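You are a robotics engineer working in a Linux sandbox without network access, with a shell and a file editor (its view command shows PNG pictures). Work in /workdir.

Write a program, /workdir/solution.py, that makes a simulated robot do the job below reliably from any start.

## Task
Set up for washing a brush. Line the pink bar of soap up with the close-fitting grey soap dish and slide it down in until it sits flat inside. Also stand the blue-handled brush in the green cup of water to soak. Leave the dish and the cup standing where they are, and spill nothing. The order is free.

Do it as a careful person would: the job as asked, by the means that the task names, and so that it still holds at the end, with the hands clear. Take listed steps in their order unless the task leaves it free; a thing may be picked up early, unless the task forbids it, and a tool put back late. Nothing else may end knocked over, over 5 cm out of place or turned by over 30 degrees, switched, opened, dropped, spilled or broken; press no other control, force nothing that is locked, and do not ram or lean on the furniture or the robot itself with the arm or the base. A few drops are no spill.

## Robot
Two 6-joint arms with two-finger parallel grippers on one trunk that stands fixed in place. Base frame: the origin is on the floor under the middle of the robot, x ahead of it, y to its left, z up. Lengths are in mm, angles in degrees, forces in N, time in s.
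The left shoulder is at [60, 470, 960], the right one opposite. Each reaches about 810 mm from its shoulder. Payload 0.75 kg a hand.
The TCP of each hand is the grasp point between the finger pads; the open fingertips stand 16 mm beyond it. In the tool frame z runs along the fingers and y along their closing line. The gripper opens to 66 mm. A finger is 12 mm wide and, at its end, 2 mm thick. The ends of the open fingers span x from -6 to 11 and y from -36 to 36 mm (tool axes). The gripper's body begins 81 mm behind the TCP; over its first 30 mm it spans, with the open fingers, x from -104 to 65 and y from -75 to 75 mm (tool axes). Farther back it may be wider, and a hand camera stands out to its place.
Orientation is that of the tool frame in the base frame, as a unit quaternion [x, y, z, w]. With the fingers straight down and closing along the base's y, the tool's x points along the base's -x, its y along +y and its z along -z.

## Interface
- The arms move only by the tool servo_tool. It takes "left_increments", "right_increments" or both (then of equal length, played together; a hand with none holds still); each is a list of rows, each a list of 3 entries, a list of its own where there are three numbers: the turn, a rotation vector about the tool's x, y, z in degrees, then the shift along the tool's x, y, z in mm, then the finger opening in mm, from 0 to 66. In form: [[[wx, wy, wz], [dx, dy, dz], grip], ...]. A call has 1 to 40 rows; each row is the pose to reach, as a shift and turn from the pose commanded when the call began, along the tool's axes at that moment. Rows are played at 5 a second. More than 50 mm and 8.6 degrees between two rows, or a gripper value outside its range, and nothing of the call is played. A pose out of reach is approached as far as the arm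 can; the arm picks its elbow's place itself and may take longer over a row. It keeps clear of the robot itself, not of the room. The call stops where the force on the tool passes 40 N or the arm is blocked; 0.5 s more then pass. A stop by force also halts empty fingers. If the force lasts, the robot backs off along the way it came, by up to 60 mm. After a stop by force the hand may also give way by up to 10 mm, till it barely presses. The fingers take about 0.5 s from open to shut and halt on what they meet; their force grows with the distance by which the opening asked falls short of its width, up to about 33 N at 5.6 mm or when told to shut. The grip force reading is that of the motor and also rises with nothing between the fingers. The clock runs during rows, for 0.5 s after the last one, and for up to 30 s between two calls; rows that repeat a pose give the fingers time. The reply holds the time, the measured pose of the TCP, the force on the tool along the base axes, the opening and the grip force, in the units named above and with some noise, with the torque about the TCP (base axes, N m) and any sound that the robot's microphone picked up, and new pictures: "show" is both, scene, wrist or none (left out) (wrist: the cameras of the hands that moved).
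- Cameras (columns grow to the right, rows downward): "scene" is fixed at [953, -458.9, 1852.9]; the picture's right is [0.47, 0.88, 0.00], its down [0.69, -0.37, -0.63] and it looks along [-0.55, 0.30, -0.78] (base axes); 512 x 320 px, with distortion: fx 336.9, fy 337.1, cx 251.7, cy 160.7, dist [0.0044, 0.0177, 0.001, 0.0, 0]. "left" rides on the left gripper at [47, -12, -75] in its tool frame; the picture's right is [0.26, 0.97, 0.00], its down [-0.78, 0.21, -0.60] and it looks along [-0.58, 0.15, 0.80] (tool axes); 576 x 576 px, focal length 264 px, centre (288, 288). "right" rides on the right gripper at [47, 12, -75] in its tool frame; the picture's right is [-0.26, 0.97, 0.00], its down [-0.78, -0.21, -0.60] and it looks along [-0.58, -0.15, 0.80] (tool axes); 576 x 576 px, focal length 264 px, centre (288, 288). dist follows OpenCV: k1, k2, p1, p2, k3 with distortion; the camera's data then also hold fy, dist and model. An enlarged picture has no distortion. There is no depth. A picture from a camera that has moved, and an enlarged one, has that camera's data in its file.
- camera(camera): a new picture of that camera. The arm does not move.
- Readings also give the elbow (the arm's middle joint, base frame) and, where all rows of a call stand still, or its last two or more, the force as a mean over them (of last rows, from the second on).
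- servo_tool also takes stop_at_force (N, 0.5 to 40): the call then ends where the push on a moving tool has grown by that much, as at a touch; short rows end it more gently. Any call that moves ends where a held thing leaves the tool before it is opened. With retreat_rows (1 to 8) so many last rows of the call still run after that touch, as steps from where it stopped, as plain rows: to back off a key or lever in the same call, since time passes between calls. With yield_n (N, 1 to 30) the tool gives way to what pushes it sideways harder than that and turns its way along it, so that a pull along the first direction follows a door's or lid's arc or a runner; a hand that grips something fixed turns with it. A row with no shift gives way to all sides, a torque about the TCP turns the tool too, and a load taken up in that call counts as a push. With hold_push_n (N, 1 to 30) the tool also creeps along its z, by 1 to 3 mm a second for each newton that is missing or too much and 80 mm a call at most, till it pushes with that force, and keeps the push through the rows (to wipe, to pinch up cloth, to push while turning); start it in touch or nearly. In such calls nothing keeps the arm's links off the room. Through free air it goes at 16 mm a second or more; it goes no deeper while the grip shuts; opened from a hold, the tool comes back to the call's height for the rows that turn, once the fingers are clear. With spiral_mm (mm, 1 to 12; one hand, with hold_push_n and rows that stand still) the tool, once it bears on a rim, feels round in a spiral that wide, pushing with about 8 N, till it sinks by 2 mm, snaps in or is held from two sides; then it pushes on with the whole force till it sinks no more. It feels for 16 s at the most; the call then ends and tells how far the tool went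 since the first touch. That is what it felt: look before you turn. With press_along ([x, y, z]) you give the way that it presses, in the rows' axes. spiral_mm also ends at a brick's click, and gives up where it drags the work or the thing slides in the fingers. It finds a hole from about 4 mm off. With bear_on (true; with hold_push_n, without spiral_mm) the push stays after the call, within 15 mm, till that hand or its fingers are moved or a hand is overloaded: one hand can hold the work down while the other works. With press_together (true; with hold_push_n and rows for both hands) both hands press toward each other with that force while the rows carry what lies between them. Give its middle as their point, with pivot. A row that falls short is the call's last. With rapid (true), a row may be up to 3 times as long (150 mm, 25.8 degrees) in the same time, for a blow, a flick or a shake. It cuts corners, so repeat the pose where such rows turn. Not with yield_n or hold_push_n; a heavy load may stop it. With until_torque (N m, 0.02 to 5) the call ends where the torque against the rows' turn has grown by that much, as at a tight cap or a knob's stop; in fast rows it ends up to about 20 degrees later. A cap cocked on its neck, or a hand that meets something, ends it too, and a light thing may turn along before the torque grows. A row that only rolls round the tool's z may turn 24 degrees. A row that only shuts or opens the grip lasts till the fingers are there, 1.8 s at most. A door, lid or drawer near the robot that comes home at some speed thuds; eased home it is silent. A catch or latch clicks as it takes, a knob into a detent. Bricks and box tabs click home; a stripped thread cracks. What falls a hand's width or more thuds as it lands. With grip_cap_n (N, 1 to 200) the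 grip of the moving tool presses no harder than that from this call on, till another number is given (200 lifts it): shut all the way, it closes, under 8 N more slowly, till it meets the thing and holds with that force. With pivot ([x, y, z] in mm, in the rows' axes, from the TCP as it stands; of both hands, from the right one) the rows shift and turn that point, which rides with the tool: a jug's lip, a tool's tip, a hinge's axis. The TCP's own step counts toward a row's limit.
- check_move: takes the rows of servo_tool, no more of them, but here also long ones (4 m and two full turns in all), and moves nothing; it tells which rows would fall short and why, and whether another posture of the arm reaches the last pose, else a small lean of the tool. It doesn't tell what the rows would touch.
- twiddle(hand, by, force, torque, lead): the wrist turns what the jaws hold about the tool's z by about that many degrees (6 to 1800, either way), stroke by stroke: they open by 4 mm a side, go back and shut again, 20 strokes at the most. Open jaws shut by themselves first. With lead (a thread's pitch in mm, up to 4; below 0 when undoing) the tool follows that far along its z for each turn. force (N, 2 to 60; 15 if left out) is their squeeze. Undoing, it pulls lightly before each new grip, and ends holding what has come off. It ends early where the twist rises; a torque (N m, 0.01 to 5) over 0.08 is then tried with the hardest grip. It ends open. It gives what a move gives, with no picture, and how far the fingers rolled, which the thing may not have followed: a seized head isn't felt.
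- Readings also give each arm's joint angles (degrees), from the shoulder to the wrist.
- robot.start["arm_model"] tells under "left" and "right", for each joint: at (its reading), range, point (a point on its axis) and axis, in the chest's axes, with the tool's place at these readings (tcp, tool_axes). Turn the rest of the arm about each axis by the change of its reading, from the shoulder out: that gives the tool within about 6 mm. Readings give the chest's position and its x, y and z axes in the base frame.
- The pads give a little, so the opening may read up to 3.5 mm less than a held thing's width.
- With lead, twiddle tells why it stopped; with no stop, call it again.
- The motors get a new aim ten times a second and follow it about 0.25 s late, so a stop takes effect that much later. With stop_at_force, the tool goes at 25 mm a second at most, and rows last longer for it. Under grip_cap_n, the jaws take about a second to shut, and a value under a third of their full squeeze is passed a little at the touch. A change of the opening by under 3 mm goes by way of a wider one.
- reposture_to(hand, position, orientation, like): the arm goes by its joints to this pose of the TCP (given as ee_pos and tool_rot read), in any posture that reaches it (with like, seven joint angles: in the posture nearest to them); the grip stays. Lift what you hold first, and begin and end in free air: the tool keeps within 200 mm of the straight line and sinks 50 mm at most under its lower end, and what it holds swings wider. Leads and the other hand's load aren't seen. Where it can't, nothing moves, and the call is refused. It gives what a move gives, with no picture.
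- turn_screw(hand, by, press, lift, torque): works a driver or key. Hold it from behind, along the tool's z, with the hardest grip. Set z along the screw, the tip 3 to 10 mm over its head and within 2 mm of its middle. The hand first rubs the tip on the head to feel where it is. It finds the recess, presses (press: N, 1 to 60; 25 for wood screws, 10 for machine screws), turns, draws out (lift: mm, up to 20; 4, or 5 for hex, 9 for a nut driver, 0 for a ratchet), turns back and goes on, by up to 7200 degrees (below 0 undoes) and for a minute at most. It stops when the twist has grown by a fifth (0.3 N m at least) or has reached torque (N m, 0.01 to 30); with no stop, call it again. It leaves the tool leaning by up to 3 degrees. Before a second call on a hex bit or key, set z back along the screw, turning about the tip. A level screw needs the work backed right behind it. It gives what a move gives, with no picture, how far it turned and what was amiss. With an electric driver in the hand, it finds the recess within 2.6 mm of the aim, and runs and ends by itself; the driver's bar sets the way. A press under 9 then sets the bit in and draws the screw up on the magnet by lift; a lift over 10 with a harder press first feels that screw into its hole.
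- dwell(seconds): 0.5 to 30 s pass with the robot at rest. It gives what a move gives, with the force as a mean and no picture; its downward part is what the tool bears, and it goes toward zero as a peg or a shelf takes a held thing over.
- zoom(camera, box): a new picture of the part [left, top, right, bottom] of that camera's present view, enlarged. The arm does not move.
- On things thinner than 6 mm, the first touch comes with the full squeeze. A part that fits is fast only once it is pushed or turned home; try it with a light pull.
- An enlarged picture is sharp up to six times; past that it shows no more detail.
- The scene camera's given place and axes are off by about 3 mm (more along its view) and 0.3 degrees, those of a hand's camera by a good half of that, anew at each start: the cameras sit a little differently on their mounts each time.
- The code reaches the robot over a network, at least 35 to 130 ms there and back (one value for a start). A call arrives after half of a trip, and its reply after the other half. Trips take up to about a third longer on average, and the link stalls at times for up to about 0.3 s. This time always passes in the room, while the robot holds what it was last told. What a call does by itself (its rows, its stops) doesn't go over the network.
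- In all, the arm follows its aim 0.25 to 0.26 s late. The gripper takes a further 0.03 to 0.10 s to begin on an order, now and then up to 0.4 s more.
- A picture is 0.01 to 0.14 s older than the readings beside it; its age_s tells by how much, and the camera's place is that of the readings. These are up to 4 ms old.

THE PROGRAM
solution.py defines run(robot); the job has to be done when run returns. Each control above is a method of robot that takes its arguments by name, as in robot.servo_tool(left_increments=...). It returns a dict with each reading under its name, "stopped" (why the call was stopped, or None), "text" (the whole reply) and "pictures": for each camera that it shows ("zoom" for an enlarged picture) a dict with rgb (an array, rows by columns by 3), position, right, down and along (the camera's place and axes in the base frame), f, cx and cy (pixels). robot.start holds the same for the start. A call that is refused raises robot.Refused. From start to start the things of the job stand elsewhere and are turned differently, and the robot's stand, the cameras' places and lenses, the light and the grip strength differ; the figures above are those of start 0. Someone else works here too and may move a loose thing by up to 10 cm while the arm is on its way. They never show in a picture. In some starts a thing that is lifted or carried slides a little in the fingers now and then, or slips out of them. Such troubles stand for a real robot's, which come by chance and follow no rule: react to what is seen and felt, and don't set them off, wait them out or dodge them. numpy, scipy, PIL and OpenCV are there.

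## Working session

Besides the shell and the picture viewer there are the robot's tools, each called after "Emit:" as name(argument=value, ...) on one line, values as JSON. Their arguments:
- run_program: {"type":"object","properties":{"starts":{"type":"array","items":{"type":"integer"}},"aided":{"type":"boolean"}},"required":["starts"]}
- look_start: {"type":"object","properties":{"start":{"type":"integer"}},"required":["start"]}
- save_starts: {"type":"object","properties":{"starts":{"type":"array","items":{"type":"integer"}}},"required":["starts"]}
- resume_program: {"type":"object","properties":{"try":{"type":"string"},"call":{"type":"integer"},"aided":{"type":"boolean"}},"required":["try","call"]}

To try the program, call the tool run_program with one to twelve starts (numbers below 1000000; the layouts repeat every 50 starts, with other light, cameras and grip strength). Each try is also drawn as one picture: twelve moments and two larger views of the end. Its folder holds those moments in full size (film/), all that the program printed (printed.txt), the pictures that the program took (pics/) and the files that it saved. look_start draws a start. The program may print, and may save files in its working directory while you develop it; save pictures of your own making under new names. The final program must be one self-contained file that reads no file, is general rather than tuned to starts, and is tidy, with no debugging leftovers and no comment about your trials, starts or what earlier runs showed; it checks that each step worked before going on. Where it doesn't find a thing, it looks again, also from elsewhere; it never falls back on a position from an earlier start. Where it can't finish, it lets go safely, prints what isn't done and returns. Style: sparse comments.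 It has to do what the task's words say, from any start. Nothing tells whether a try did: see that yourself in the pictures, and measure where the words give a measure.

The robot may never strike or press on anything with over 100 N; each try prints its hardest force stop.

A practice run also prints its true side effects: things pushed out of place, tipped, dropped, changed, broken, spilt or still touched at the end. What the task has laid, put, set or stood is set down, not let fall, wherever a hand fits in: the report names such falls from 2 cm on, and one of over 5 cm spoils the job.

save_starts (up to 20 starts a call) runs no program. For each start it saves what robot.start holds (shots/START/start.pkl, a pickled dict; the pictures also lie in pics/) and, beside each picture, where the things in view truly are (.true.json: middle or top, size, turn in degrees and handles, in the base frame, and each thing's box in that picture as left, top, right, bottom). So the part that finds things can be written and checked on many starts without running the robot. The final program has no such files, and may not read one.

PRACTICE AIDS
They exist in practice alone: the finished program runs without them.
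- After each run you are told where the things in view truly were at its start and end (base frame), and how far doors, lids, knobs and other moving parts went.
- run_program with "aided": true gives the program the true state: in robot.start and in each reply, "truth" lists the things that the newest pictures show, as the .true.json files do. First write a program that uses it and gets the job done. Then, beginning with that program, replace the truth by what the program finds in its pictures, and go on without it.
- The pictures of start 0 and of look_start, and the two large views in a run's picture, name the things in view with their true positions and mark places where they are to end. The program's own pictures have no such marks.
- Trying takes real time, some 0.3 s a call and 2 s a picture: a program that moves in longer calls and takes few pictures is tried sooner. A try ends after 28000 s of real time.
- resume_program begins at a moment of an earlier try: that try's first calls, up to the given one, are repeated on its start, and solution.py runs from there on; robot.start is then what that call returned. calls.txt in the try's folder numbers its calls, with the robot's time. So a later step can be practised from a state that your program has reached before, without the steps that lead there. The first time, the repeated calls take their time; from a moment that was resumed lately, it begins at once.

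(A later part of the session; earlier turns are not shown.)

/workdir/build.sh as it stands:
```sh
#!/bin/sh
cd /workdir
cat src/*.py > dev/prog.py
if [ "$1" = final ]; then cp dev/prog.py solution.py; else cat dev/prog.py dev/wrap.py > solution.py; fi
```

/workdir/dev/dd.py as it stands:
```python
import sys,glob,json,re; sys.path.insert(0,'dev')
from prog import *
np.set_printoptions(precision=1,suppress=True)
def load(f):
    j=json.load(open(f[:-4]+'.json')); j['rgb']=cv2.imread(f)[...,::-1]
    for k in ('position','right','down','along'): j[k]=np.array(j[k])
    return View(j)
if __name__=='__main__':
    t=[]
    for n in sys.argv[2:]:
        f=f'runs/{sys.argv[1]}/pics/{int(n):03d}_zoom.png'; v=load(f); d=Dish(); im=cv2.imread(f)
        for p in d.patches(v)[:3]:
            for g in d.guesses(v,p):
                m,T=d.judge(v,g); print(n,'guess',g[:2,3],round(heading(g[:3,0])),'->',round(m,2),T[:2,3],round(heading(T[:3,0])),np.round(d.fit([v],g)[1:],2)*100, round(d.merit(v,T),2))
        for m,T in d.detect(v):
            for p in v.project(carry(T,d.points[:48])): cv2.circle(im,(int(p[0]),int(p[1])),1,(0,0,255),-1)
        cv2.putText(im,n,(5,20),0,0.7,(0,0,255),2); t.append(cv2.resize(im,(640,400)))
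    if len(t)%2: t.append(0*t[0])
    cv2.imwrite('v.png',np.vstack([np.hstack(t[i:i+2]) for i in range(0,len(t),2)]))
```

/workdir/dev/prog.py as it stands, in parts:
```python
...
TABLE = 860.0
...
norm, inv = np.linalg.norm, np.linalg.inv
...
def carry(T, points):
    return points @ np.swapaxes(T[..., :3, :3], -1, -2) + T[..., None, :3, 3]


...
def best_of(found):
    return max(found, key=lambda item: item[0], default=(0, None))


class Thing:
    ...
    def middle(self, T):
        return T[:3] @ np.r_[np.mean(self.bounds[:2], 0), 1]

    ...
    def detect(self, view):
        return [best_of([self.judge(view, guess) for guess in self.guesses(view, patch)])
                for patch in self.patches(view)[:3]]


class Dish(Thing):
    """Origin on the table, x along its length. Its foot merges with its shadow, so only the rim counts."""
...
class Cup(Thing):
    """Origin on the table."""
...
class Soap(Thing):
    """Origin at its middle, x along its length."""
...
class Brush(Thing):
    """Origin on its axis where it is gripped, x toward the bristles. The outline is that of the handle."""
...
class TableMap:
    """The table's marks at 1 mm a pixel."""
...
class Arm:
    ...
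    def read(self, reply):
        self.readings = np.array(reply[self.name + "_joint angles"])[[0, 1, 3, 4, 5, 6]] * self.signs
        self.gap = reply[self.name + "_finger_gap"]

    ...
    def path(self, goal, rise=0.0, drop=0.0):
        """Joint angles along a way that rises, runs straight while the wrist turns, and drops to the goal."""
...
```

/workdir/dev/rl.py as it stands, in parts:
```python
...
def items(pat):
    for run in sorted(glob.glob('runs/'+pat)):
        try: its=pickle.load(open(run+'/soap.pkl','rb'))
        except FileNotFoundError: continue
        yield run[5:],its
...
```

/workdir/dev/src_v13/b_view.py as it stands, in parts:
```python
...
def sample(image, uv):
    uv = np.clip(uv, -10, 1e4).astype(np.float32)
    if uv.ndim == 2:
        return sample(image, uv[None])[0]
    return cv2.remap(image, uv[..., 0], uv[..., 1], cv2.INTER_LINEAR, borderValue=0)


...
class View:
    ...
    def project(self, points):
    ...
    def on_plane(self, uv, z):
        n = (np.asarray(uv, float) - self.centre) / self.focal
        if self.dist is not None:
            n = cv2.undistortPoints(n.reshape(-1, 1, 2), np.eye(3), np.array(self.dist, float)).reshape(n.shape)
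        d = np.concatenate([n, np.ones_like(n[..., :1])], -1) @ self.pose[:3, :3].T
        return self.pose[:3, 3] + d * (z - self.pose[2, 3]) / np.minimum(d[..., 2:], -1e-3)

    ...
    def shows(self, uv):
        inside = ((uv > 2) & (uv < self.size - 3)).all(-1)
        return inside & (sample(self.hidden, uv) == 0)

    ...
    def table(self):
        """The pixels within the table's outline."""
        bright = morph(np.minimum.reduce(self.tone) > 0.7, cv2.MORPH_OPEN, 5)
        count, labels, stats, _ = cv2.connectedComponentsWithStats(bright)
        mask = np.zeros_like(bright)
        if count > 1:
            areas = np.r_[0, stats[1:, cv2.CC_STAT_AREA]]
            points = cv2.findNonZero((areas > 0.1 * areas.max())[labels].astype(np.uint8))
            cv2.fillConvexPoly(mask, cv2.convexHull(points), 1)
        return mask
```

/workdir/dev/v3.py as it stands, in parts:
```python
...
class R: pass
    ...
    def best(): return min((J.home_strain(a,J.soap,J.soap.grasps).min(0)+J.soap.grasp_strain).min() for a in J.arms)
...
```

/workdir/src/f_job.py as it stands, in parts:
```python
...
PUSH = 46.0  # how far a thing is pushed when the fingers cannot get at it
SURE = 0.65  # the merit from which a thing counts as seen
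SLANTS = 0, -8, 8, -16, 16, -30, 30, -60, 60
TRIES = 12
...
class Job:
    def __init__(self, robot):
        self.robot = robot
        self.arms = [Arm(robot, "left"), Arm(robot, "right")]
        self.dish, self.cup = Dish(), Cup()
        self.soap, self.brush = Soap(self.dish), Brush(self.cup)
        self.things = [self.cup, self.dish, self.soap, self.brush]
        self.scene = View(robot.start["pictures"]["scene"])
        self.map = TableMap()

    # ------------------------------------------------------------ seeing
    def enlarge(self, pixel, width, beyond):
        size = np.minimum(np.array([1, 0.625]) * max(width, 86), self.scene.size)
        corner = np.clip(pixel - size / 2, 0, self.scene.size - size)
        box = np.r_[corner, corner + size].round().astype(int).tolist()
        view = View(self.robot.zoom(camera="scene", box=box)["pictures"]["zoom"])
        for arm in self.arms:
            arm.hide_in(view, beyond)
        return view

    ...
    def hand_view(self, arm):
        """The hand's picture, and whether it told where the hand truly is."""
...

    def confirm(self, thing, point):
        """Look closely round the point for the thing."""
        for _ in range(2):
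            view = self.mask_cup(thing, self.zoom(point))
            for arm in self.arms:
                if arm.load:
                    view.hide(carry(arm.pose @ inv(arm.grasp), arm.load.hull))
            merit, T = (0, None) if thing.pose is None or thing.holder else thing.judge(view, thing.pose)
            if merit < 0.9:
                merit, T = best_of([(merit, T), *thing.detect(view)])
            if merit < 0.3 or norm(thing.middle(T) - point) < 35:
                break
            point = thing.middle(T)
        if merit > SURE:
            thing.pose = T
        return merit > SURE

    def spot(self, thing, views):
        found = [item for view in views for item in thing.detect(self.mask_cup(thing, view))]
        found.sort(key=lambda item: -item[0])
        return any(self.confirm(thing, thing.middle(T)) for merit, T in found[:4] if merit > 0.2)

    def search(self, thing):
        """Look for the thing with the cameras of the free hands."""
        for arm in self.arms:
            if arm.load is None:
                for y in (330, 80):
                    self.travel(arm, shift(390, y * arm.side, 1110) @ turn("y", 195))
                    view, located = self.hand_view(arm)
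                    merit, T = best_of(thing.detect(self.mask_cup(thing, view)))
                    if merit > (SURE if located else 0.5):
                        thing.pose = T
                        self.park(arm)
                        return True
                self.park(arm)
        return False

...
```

```bash
cd /workdir && cp -r src dev/src_v14 && python - <<'E'
import re
p='src/b_view.py'; s=open(p).read()
old='''            cv2.fillConvexPoly(mask, cv2.convexHull(points), 1)
        return mask
'''
new=old+'''
    def near_edge(self):
        """The x at which the table begins, by the step in brightness along it."""
        xs, ys = np.meshgrid(np.arange(150, 520, 2), np.arange(-500, 500, 10), indexing="ij")
        uv = self.project(np.dstack([xs, ys, 0 * xs + TABLE]))
        level, seen = sample(np.minimum.reduce(self.tone), uv), self.shows(uv)
        steps = np.clip(level[4:] - level[:-4], 0, 0.25) * level[4:] ** 4 * seen[4:] * seen[:-4]
        return xs[2 + steps.sum(1).argmax(), 0]

    def trim_table(self, edge):
        """A brightly lit floor can pass for table."""
        self.table &= self.on_plane(np.indices(self.size).T, TABLE)[..., 0] > edge - 6
'''
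assert old in s; open(p,'w').write(s.replace(old,new))
p='src/f_job.py'; s=open(p).read()
def rep(a,b):
    global s
    assert s.count(a)==1,a
    s=s.replace(a,b)
rep('''        self.map = TableMap()
''','''        self.edge = self.scene.near_edge()
        self.scene.trim_table(self.edge)
        self.map = TableMap()
''')
rep('''["pictures"]["zoom"])
''','''["pictures"]["zoom"])
        view.trim_table(self.edge)
''')
rep('''                    view, located = self.hand_view(arm)
                    merit, T = best_of(thing.detect(''','''                    view, located = self.hand_view(arm)
                    view.trim_table(self.edge)
                    merit, T = best_of(thing.detect(''')
rep('''    def confirm(self, thing, point):
        """Look closely round the point for the thing."""
''','''    def look_closely(self, thing, point):
        """The best match for the thing round the point, after its merit."""
''')
rep('''            if merit < 0.9:
                merit, T = best_of([(merit, T), *thing''','''            if merit < CERTAIN:
                merit, T = best_of([(merit, T), *thing''')
rep('''            point = thing.middle(T)
        if merit > SURE:
''','''            point = thing.middle(T)
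        return merit, T

    def confirm(self, thing, *points):
        """Look round the points, and take the thing to be where it matches best."""
        merit, T = 0, None
        for point in points:
            if merit < CERTAIN:
                merit, T = best_of([(merit, T), self.look_closely(thing, point)])
        if merit > SURE:
''')
rep('''        return any(self.confirm(thing, thing.middle(T)) for merit, T in found[:4] if merit > 0.2)
''','''        return self.confirm(thing, *[thing.middle(T) for merit, T in found[:4] if merit > 0.2])
''')
rep('''SURE = 0.65  # the merit from which a thing counts as seen
''','''SURE, CERTAIN = 0.65, 0.9  # the merits from which a thing counts as seen, and as needing no second look
''')
open(p,'w').write(s)
E
./build.sh; grep -n "confirm" dev/wrap.py; cat > dev/tb3.py <<'E'
import sys,glob,json,re,time; sys.path.insert(0,'dev')
from dd import *
fs={}
for f in sorted(glob.glob('shots/*/pics/000_scene.png')+glob.glob('runs/*_start*/pics/000_scene.png')):
    m=re.search(r'(?:shots/|start)(\d+)/',f)
    if m: fs.setdefault(int(m[1]),f)
R=[]
for s,f in sorted(fs.items(),key=lambda a:(a[0]%50,a[0])):
    self=load(f)
    xs, ys = np.meshgrid(np.arange(150, 520, 2), np.arange(-500, 500, 10), indexing="ij")
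    uv = self.project(np.dstack([xs, ys, 0 * xs + TABLE]))
    level, seen = sample(np.minimum.reduce(self.tone), uv), self.shows(uv)
    st = (np.clip(level[4:] - level[:-4], 0, 0.25) * level[4:] ** 4 * seen[4:] * seen[:-4]).sum(1)
    k=st.argmax(); o=np.abs(np.arange(len(st))-k)>10
    R.append([s,self.near_edge(),st[k],st[o].max()/st[k],xs[2:-2,0][o][st[o].argmax()]])
t=time.time(); self.trim_table(300); print(time.time()-t)
R=np.array(R)
np.set_printoptions(precision=2,suppress=True,linewidth=200)
for L in range(50):
    r=R[R[:,0]%50==L]; print(L,r[:,1].astype(int),r[:,3].max().round(2),r[r[:,3].argmax(),[0,4]])
E
python dev/tb3.py
```

```text
0.01854228973388672
0 [370 368 364 372 368] 0.13 [1000.  226.]
1 [362 362 368 358 364 362] 0.1 [1001.  220.]
2 [364 366 364 370 372 376] 0.13 [  2. 250.]
3 [364 372 360 368 358 372 366] 0.1 [103. 260.]
4 [412 412 414 418 418 412] 0.1 [2004.  242.]
5 [364 364 366 362 362 366 358] 0.15 [505. 234.]
6 [372 366 364 366 366 362] 0.16 [156. 230.]
7 [322 312 318 320 316 322] 0.15 [407. 234.]
8 [364 364 378 370 366 362] 0.11 [  8. 512.]
9 [362 368 368 360 364 374] 0.12 [409. 240.]
10 [322 310 308 316 318 316 328] 0.16 [1010.  236.]
11 [416 420 410 416 414 414 422 416 414 412 408] 0.6 [2011.  382.]
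12 [320 310 318 318 308] 0.1 [162. 226.]
13 [322 318 318 318 312 320 306] 0.13 [1013.  242.]
14 [220 222 210 216 224 214 216] 0.12 [1014.  258.]
15 [358 362 370 362 368] 0.1 [2015.  210.]
16 [366 364 366 374 378] 0.08 [ 16. 260.]
17 [310 314 316 320 320 316 320] 0.13 [167. 508.]
18 [368 364 372 364 366 380 370] 0.12 [118. 236.]
19 [306 322 316 314 316] 0.13 [ 19. 258.]
20 [366 370 370 358 348 364 366] 0.14 [1120.  456.]
21 [364 362 364 366 360 364] 0.13 [2071.  216.]
22 [306 320 320 332 312 316] 0.14 [2022.  406.]
23 [420 426 426 416 420 426] 0.08 [ 23. 250.]
24 [368 366 364 368] 0.1 [2024.  256.]
25 [224 214 220 212] 0.09 [ 25. 414.]
26 [368 364 370 374 364 362 372] 0.14 [526. 254.]
27 [362 356 368 362 350 382] 0.09 [2027.  222.]
28 [366 366 372 366] 0.15 [ 28. 240.]
29 [358 356 370 366 358] 0.15 [ 29. 224.]
30 [356 370 368 358] 0.13 [ 30. 248.]
31 [326 312 312 320 312 328] 0.15 [131. 242.]
32 [370 370 362 374 360] 0.13 [2082.  226.]
33 [416 416 414 416 414 410] 0.14 [1033.  258.]
34 [362 362 368 366] 0.17 [2034.  240.]
35 [366 364 366 374 372] 0.1 [2035.  266.]
36 [318 310 320] 0.12 [1036.  238.]
37 [370 370 370] 0.07 [2037.  260.]
38 [314 318 324 312 310 314] 0.16 [438. 412.]
39 [376 368 372] 0.12 [ 39. 242.]
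40 [418 422 422 416] 0.14 [ 40. 258.]
41 [312 308 314 318] 0.14 [1141.  236.]
42 [362 372 358 364 370] 0.7 [542. 386.]
43 [312 316 314] 0.16 [2043.  242.]
44 [208 220 216 222] 0.13 [2044.  412.]
45 [380 368 366] 0.15 [1045.  256.]
46 [366 364 364 368 362] 0.08 [2046.  234.]
47 [362 362 370 364] 0.13 [ 47. 248.]
48 [410 418 416 414 414 414] 0.07 [548. 292.]
49 [376 354 368] 0.11 [1049.  236.]
```

```bash
cd /workdir && cat > dev/tb.py <<'E'
import sys,glob,json,re; sys.path.insert(0,'dev')
from dd import *
t=[]
for r in sys.argv[1:]:
    f=glob.glob(f'runs/*start{r}/pics/000_scene.png')[0]; v=load(f); im=cv2.imread(f); v.trim_table(v.near_edge())
    c=cv2.findContours(v.table,cv2.RETR_EXTERNAL,cv2.CHAIN_APPROX_SIMPLE)[0]
    im=cv2.resize(im,None,fx=1.5,fy=1.5); cv2.drawContours(im,[(k*1.5).astype(int) for k in c],-1,(0,0,255),1)
    cv2.putText(im,r,(5,20),0,0.7,(0,0,255),2); t.append(im)
if len(t)%2: t.append(0*t[0])
cv2.imwrite('v.png',np.vstack([np.hstack(t[i:i+2]) for i in range(0,len(t),2)]))
E
python dev/tb.py 2011 542 2074 2024
```

```text
(no output)
```

View /workdir/v.png

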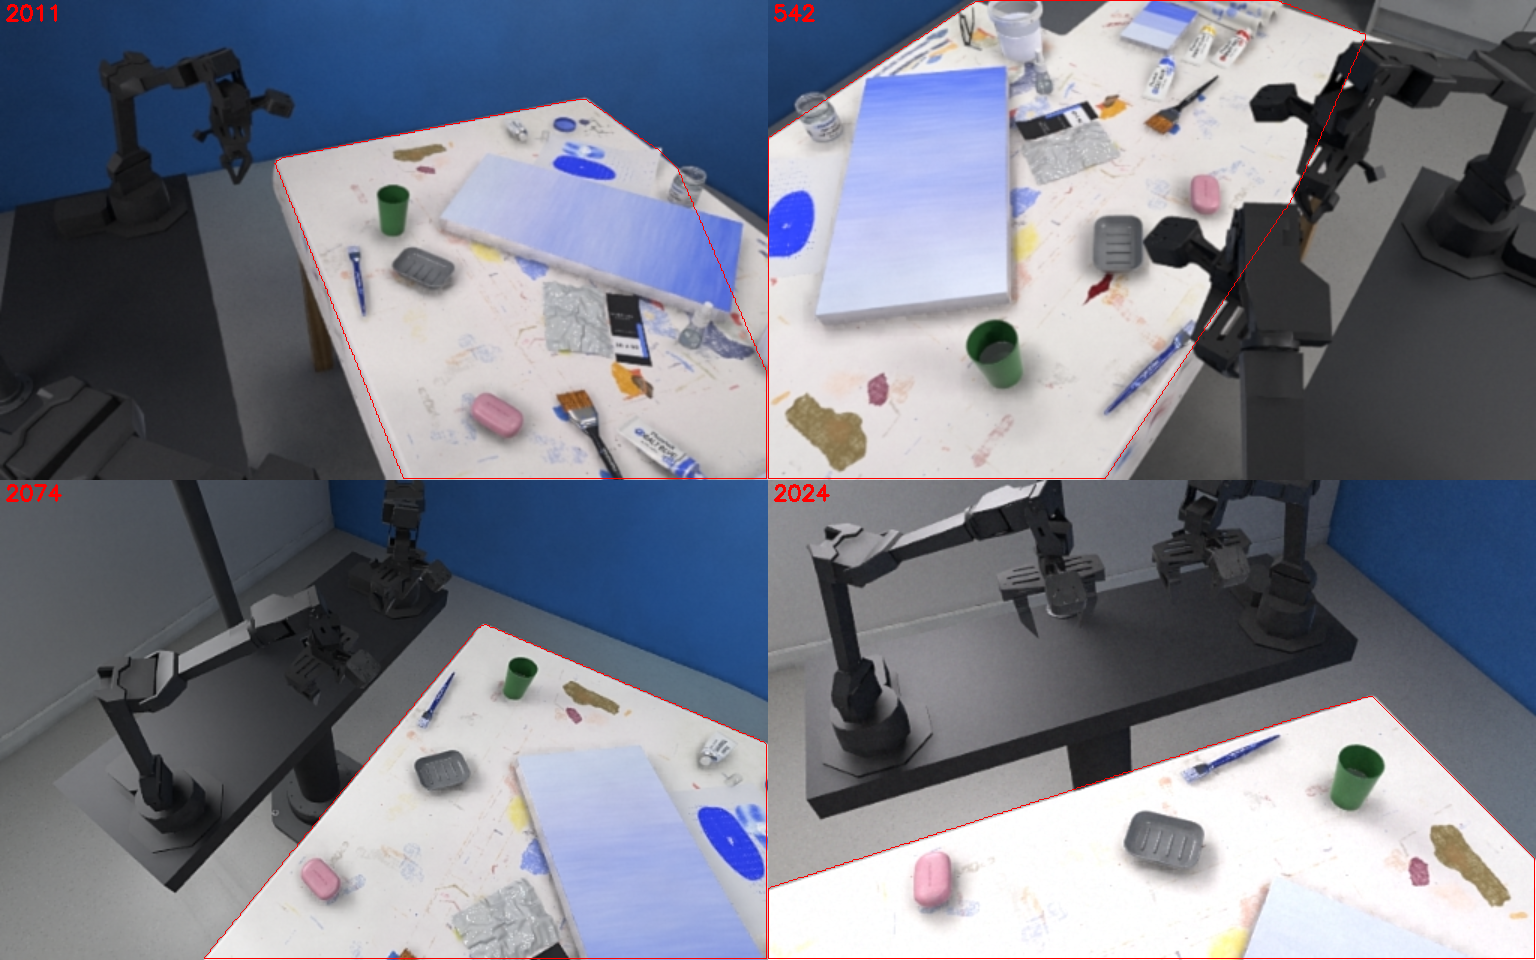

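```bash
cd /workdir && cat > dev/fp.py <<'E'
import sys,glob,json,re,time,os; sys.path.insert(0,'dev')
from dd import *
cv2.setNumThreads(1)
fs={}
for d in sorted(glob.glob('runs/*_start*/')):
    m=re.search(r'runs/(\d+)_start(\d+)/',d)
    if m and int(m[1])>=40 and os.path.exists(d+'pics/003_zoom.png'): fs[int(m[2])]=d
part=int(sys.argv[1])
names={'soap':'brush soap','dish':'soap dish','cup':'mixing cup','brush':'blue flat brush'}
for s,d in sorted(fs.items())[::-1][part::2]:
    tr={t['name']:t for t in json.load(open(f'shots/{s%50}/pics/000_scene.true.json'))['things'] if 'centre' in t}
    sc=load(d+'pics/000_scene.png'); e=sc.near_edge(); views=[]; n=3
    while os.path.exists(d+f'pics/{n:03d}_zoom.png'):
        v=load(d+f'pics/{n:03d}_zoom.png'); v.trim_table(e); views.append(v); n+=1
    out=[]
    dish,cup=Dish(),Cup()
    for th in (cup,dish,Soap(dish),Brush(cup)):
        if names[th.name] not in tr: continue
        c=np.array(tr[names[th.name]]['centre'][:2])
        f=[(m,norm(th.middle(T)[:2]-c),th.middle(T)[:2].round()) for v in views for m,T in th.detect(v)]
        true=max([m for m,x,_ in f if x<60],default=0); false=max([(m,*p) for m,x,p in f if x>=60],default=(0,))
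        out.append(f'{th.name} {true:.2f}/{false[0]:.2f}'+(f' FALSE{np.array(false[1:])}' if false[0]>0.5 else '')+(' MISS' if true<0.2 else ''))
    print(s,len(views),' | '.join(out),flush=True)
E
export OMP_NUM_THREADS=1 OPENBLAS_NUM_THREADS=1; (timeout 560 python dev/fp.py 0 > o.txt &) ; timeout 560 python dev/fp.py 1 > o2.txt; sleep 3; cat o.txt o2.txt | wc -l; cat o.txt o2.txt | grep -E "FALSE|MISS"; grep 2074 o.txt o2.txt
```

```text
166
2077 8 cup 1.15/0.00 | dish 1.00/0.56 FALSE[ 732. -484.] | soap 1.00/0.35 | brush 1.00/0.00
2075 8 cup 1.15/0.00 | dish 1.00/0.58 FALSE[ 274. -303.] | soap 1.00/0.31 | brush 0.90/0.44
2069 8 cup 1.01/0.00 | dish 1.00/0.56 FALSE[ 659. -487.] | soap 1.00/0.00 | brush 1.00/0.34
2063 7 cup 1.15/0.00 | dish 1.00/0.10 | soap 1.00/0.25 | brush 0.91/0.63 FALSE[792. 578.]
2061 7 cup 0.96/0.00 | dish 1.00/0.63 FALSE[ 578. -375.] | soap 1.00/0.00 | brush 1.00/-0.35
2041 4 cup 1.15/0.00 | dish 1.00/0.54 FALSE[345.  50.] | soap 1.00/0.00 | brush 1.00/0.00
2035 8 cup 1.15/0.00 | dish 1.00/0.58 FALSE[ 603. -114.] | soap 1.00/0.33 | brush 1.00/0.00
2019 8 cup 1.15/0.00 | dish 1.00/0.35 | soap 1.00/0.54 FALSE[685. 375.] | brush 0.98/-0.01
2011 7 cup 1.15/0.00 | dish 1.00/0.74 FALSE[408. -45.] | soap 1.00/0.24 | brush 1.00/0.43
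2009 4 cup 1.15/0.00 | dish 0.59/0.00 | soap 0.00/0.34 MISS | brush 1.00/0.00
2007 8 cup 1.10/0.00 | dish 1.00/0.71 FALSE[ 486. -214.] | soap 1.00/0.00 | brush 1.00/-0.17
1120 9 cup 1.15/0.00 | dish 1.00/0.83 FALSE[ 323. -339.] | soap 1.00/0.19 | brush 0.87/0.46
1113 8 cup 1.15/0.00 | dish 1.00/0.31 | soap 1.00/0.66 FALSE[688. 373.] | brush 1.00/0.00
1110 8 cup 1.15/0.00 | dish 1.00/0.54 FALSE[ 371. -351.] | soap 1.00/0.29 | brush 1.00/0.47
1042 6 cup 1.13/0.00 | dish 1.00/0.72 FALSE[ 480. -254.] | soap 1.00/0.00 | brush 1.00/0.00
1034 6 cup 1.14/0.00 | dish 1.00/0.55 FALSE[ 398. -260.] | soap 1.00/0.00 | brush 0.97/0.21
1024 7 cup 1.15/0.00 | dish 1.00/0.35 | soap 1.00/0.55 FALSE[722. 252.] | brush 0.98/0.00
1022 8 cup 1.06/0.00 | dish 1.00/0.65 FALSE[ 698. -514.] | soap 1.00/0.34 | brush 1.00/-0.27
1009 4 cup 1.14/0.00 | dish 1.00/0.19 | soap 0.00/0.00 MISS | brush 1.00/0.00
648 7 cup 1.15/0.00 | dish 1.00/0.27 | soap 1.00/0.57 FALSE[760. 307.] | brush 0.94/0.35
2080 6 cup 1.15/0.00 | dish 1.00/0.61 FALSE[ 711. -542.] | soap 1.00/0.00 | brush 1.00/0.00
2072 8 cup 1.15/0.00 | dish 1.00/0.33 | soap 1.00/0.50 FALSE[660. 359.] | brush 0.98/0.00
2066 9 cup 1.15/0.00 | dish 1.00/0.52 FALSE[360. 136.] | soap 1.00/0.28 | brush 1.00/0.47
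2062 8 cup 1.15/0.00 | dish 1.00/0.30 | soap 1.00/0.56 FALSE[650. 322.] | brush 1.00/0.00
2060 7 cup 1.15/0.00 | dish 1.00/0.54 FALSE[ 385. -351.] | soap 1.00/0.34 | brush 1.00/0.00
2042 5 cup 1.14/0.00 | dish 1.00/0.56 FALSE[ 726. -471.] | soap 1.00/0.00 | brush 1.00/0.31
2038 8 cup 1.11/0.00 | dish 1.00/0.52 FALSE[358.  88.] | soap 1.00/0.00 | brush 1.00/0.47
2036 9 cup 1.15/0.00 | dish 1.00/0.35 | soap 1.00/0.59 FALSE[692. 375.] | brush 1.00/0.03
2032 7 cup 1.15/0.00 | dish 1.00/0.56 FALSE[ 720. -567.] | soap 1.00/0.34 | brush 0.98/0.00
2024 7 cup 1.15/0.00 | dish 1.00/0.53 FALSE[387.  83.] | soap 1.00/0.37 | brush 0.98/0.00
2020 7 cup 1.15/0.00 | dish 1.00/0.35 | soap 1.00/0.31 | brush 1.00/0.64 FALSE[436. 550.]
2018 8 cup 1.15/0.00 | dish 1.00/0.54 FALSE[ 423. -204.] | soap 1.00/0.34 | brush 1.00/0.00
2014 8 cup 1.15/0.00 | dish 1.00/0.12 | soap 1.00/0.53 FALSE[559. 268.] | brush 1.00/0.28
2012 8 cup 1.15/0.00 | dish 1.00/0.35 | soap 1.00/0.57 FALSE[663. 319.] | brush 1.00/0.00
2010 8 cup 1.15/0.00 | dish 1.00/0.56 FALSE[ 381. -354.] | soap 1.00/0.52 FALSE[669. 324.] | brush 1.00/0.30
2008 5 cup 1.15/0.00 | dish 1.00/0.48 | soap 0.98/0.39 | brush 1.00/0.67 FALSE[676. 588.]
2004 7 cup 1.15/0.00 | dish 1.00/0.52 FALSE[ 489. -247.] | soap 1.00/0.36 | brush 1.00/0.00
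2002 7 cup 1.15/0.00 | dish 1.00/0.35 | soap 1.00/0.53 FALSE[729. 372.] | brush 0.98/0.46
1141 7 cup 0.00/0.00 MISS | dish 1.00/0.56 FALSE[343. 107.] | soap 1.00/0.00 | brush 0.96/-0.10
1121 7 cup 1.15/0.00 | dish 1.00/0.29 | soap 1.00/0.34 | brush 1.00/0.54 FALSE[379. 481.]
1108 7 cup 1.15/0.00 | dish 1.00/0.17 | soap 1.00/0.54 FALSE[711. 354.] | brush 1.00/0.00
1105 6 cup 1.11/0.00 | dish 1.00/0.59 FALSE[501.  35.] | soap 1.00/0.00 | brush 1.00/-0.07
1047 10 cup 1.15/0.00 | dish 0.96/0.12 | soap 1.00/0.59 FALSE[702. 257.] | brush 1.00/0.38
1041 8 cup 1.15/0.00 | dish 1.00/0.52 FALSE[320. 156.] | soap 1.00/0.00 | brush 0.98/0.46
1039 6 cup 1.15/0.00 | dish 1.00/0.57 FALSE[ 715. -489.] | soap 1.00/0.00 | brush 1.00/0.00
1035 6 cup 1.12/0.00 | dish 1.00/0.56 FALSE[380. 252.] | soap 1.00/0.00 | brush 1.00/0.33
1017 8 cup 1.12/0.00 | dish 1.00/0.57 FALSE[ 663. -500.] | soap 1.00/0.00 | brush 0.97/0.00
1015 7 cup 1.15/0.00 | dish 1.00/0.58 FALSE[ 720. -434.] | soap 1.00/0.31 | brush 0.98/0.33
1008 5 cup 1.15/0.00 | dish 1.00/0.54 FALSE[ 422. -202.] | soap 1.00/0.00 | brush 1.00/0.00
611 7 cup 0.00/0.00 MISS | dish 1.00/0.27 | soap 1.00/0.00 | brush 0.98/0.39
561 5 cup 1.12/0.00 | dish 1.00/0.58 FALSE[541.  44.] | soap 1.00/0.00 | brush 1.00/0.35
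529 8 cup 1.15/0.00 | dish 1.00/0.74 FALSE[ 392. -269.] | soap 1.00/0.37 | brush 1.00/0.43
511 7 cup 1.15/0.00 | dish 1.00/0.42 | soap 1.00/0.54 FALSE[779. 379.] | brush 0.95/0.00
o2.txt:2074 10 cup 1.15/0.00 | dish 1.00/0.15 | soap 1.00/0.37 | brush 1.00/0.00
```

```bash
cd /workdir && cat > dev/fp2.py <<'E'
import sys,glob,json,re,time,os; sys.path.insert(0,'dev')
from dd import *
t=[]
for s in map(int,sys.argv[1:]):
    d=sorted(glob.glob(f'runs/*_start{s}/'))[-1]
    tr={t['name']:t for t in json.load(open(f'shots/{s%50}/pics/000_scene.true.json'))['things'] if 'centre' in t}
    c=np.array(tr['soap dish']['centre'][:2]); e=load(d+'pics/000_scene.png').near_edge(); n=3; f=[]
    while os.path.exists(d+f'pics/{n:03d}_zoom.png'):
        v=load(d+f'pics/{n:03d}_zoom.png'); v.trim_table(e); n+=1
        f+=[(m,T,v) for m,T in Dish().detect(v) if norm(T[:2,3]-c)>60]
    m,T,v=max(f,key=lambda a:a[0]); im=v.rgb[...,::-1].astype(np.uint8).copy()
    for p in v.project(carry(T,Dish.points[:48])): cv2.circle(im,(int(p[0]),int(p[1])),1,(0,0,255),-1)
    cv2.putText(im,f'{s} {m:.2f}',(5,20),0,0.7,(0,0,255),2); t.append(cv2.resize(im,(512,320)))
while len(t)%3: t.append(0*t[0])
cv2.imwrite('v.png',np.vstack([np.hstack(t[i:i+3]) for i in range(0,len(t),3)]))
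E
python dev/fp2.py 1120 2011 2007 1042 529 1022 2061 2080 2035; grep -n "def hide_in" -A22 src/e_arm.py
```

```text
211:    def hide_in(self, view, beyond):
212-        """Mark the parts of this arm that lie in front of the point `beyond`."""
213-        cube = np.array(list(product((-32, 32), repeat=3)))
214-        links = self.links(self.q)[:, None] + cube
215-        parts = [carry(self.pose, part) for part in (finger(self.gap, -1), finger(self.gap, 1), RAIL, BRACKET, CAMERA)]
216-        for part in parts + [np.vstack(links[:2]), np.vstack(links[1:])]:
217-            if view.depth(part.mean(0)) < view.depth(beyond):
218-                view.hide(part)
219-
220-    def picture(self):
221-        view = View(self.robot.camera(camera=self.name)["pictures"][self.name])
222-        view.pose = self.pose @ self.mount
223-        for side in (-1, 1):
224-            for part in (finger(self.gap, side)[:16], finger(self.gap, side)[12:]):
225-                view.hide(carry(self.pose, part))
226-        return view
227-
228-    def calibrate(self, view):
229-        """The camera's pose on the hand, from the open fingertips in its picture."""
230-        view.pose = inv(self.pose) @ view.pose
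231-        view.pose[:3, 3] = 47.1, -12.5 * self.side, -75.9
232-        points, normals = [], []
233-        for corners, side in ((NEAR_FINGER, -self.side), (FAR_FINGER, self.side)):
```

View /workdir/v.png

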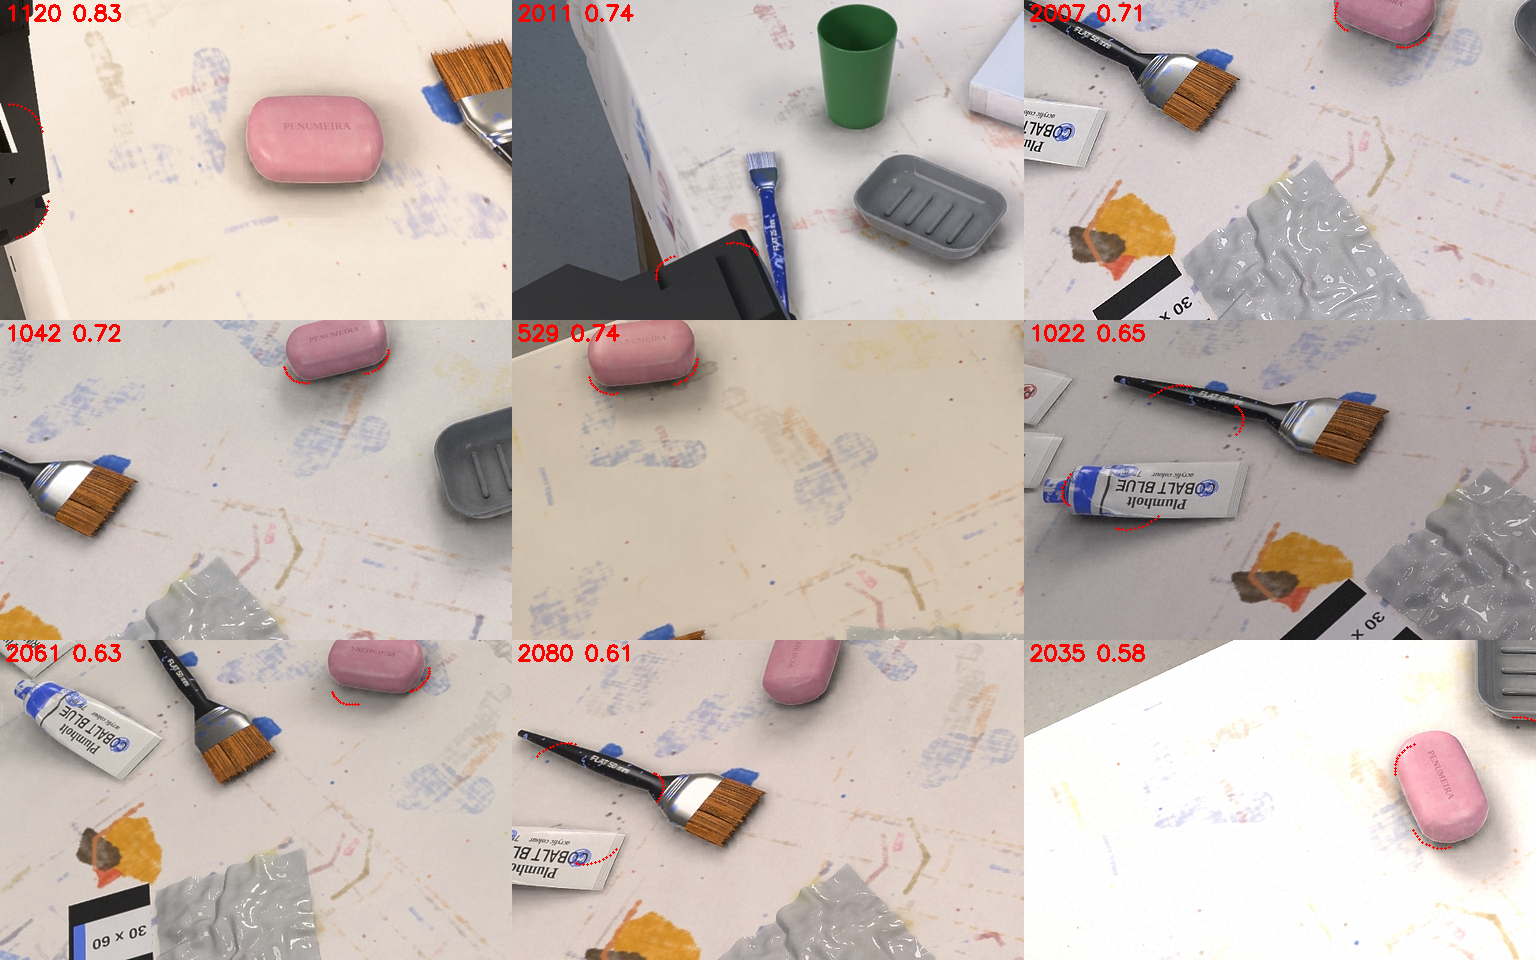

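```bash
cd /workdir && ./build.sh final && awk 'length>120' solution.py; python -m pyflakes solution.py 2>/dev/null; python -c "import solution" && grep -n "def look_closely" -A34 solution.py
```

```text
1011:    def look_closely(self, thing, point):
1012-        """The best match for the thing round the point, after its merit."""
1013-        for _ in range(2):
1014-            view = self.mask_cup(thing, self.zoom(point))
1015-            for arm in self.arms:
1016-                if arm.load:
1017-                    view.hide(carry(arm.pose @ inv(arm.grasp), arm.load.hull))
1018-            merit, T = (0, None) if thing.pose is None or thing.holder else thing.judge(view, thing.pose)
1019-            if merit < CERTAIN:
1020-                merit, T = best_of([(merit, T), *thing.detect(view)])
1021-            if merit < 0.3 or norm(thing.middle(T) - point) < 35:
1022-                break
1023-            point = thing.middle(T)
1024-        return merit, T
1025-
1026-    def confirm(self, thing, *points):
1027-        """Look round the points, and take the thing to be where it matches best."""
1028-        merit, T = 0, None
1029-        for point in points:
1030-            if merit < CERTAIN:
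1031-                merit, T = best_of([(merit, T), self.look_closely(thing, point)])
1032-        if merit > SURE:
1033-            thing.pose = T
1034-        return merit > SURE
1035-
1036-    def spot(self, thing, views):
1037-        found = [item for view in views for item in thing.detect(self.mask_cup(thing, view))]
1038-        found.sort(key=lambda item: -item[0])
1039-        return self.confirm(thing, *[thing.middle(T) for merit, T in found[:4] if merit > 0.2])
1040-
1041-    def search(self, thing):
1042-        """Look for the thing with the cameras of the free hands."""
1043-        for arm in self.arms:
1044-            if arm.load is None:
1045-                for y in (330, 80):
```

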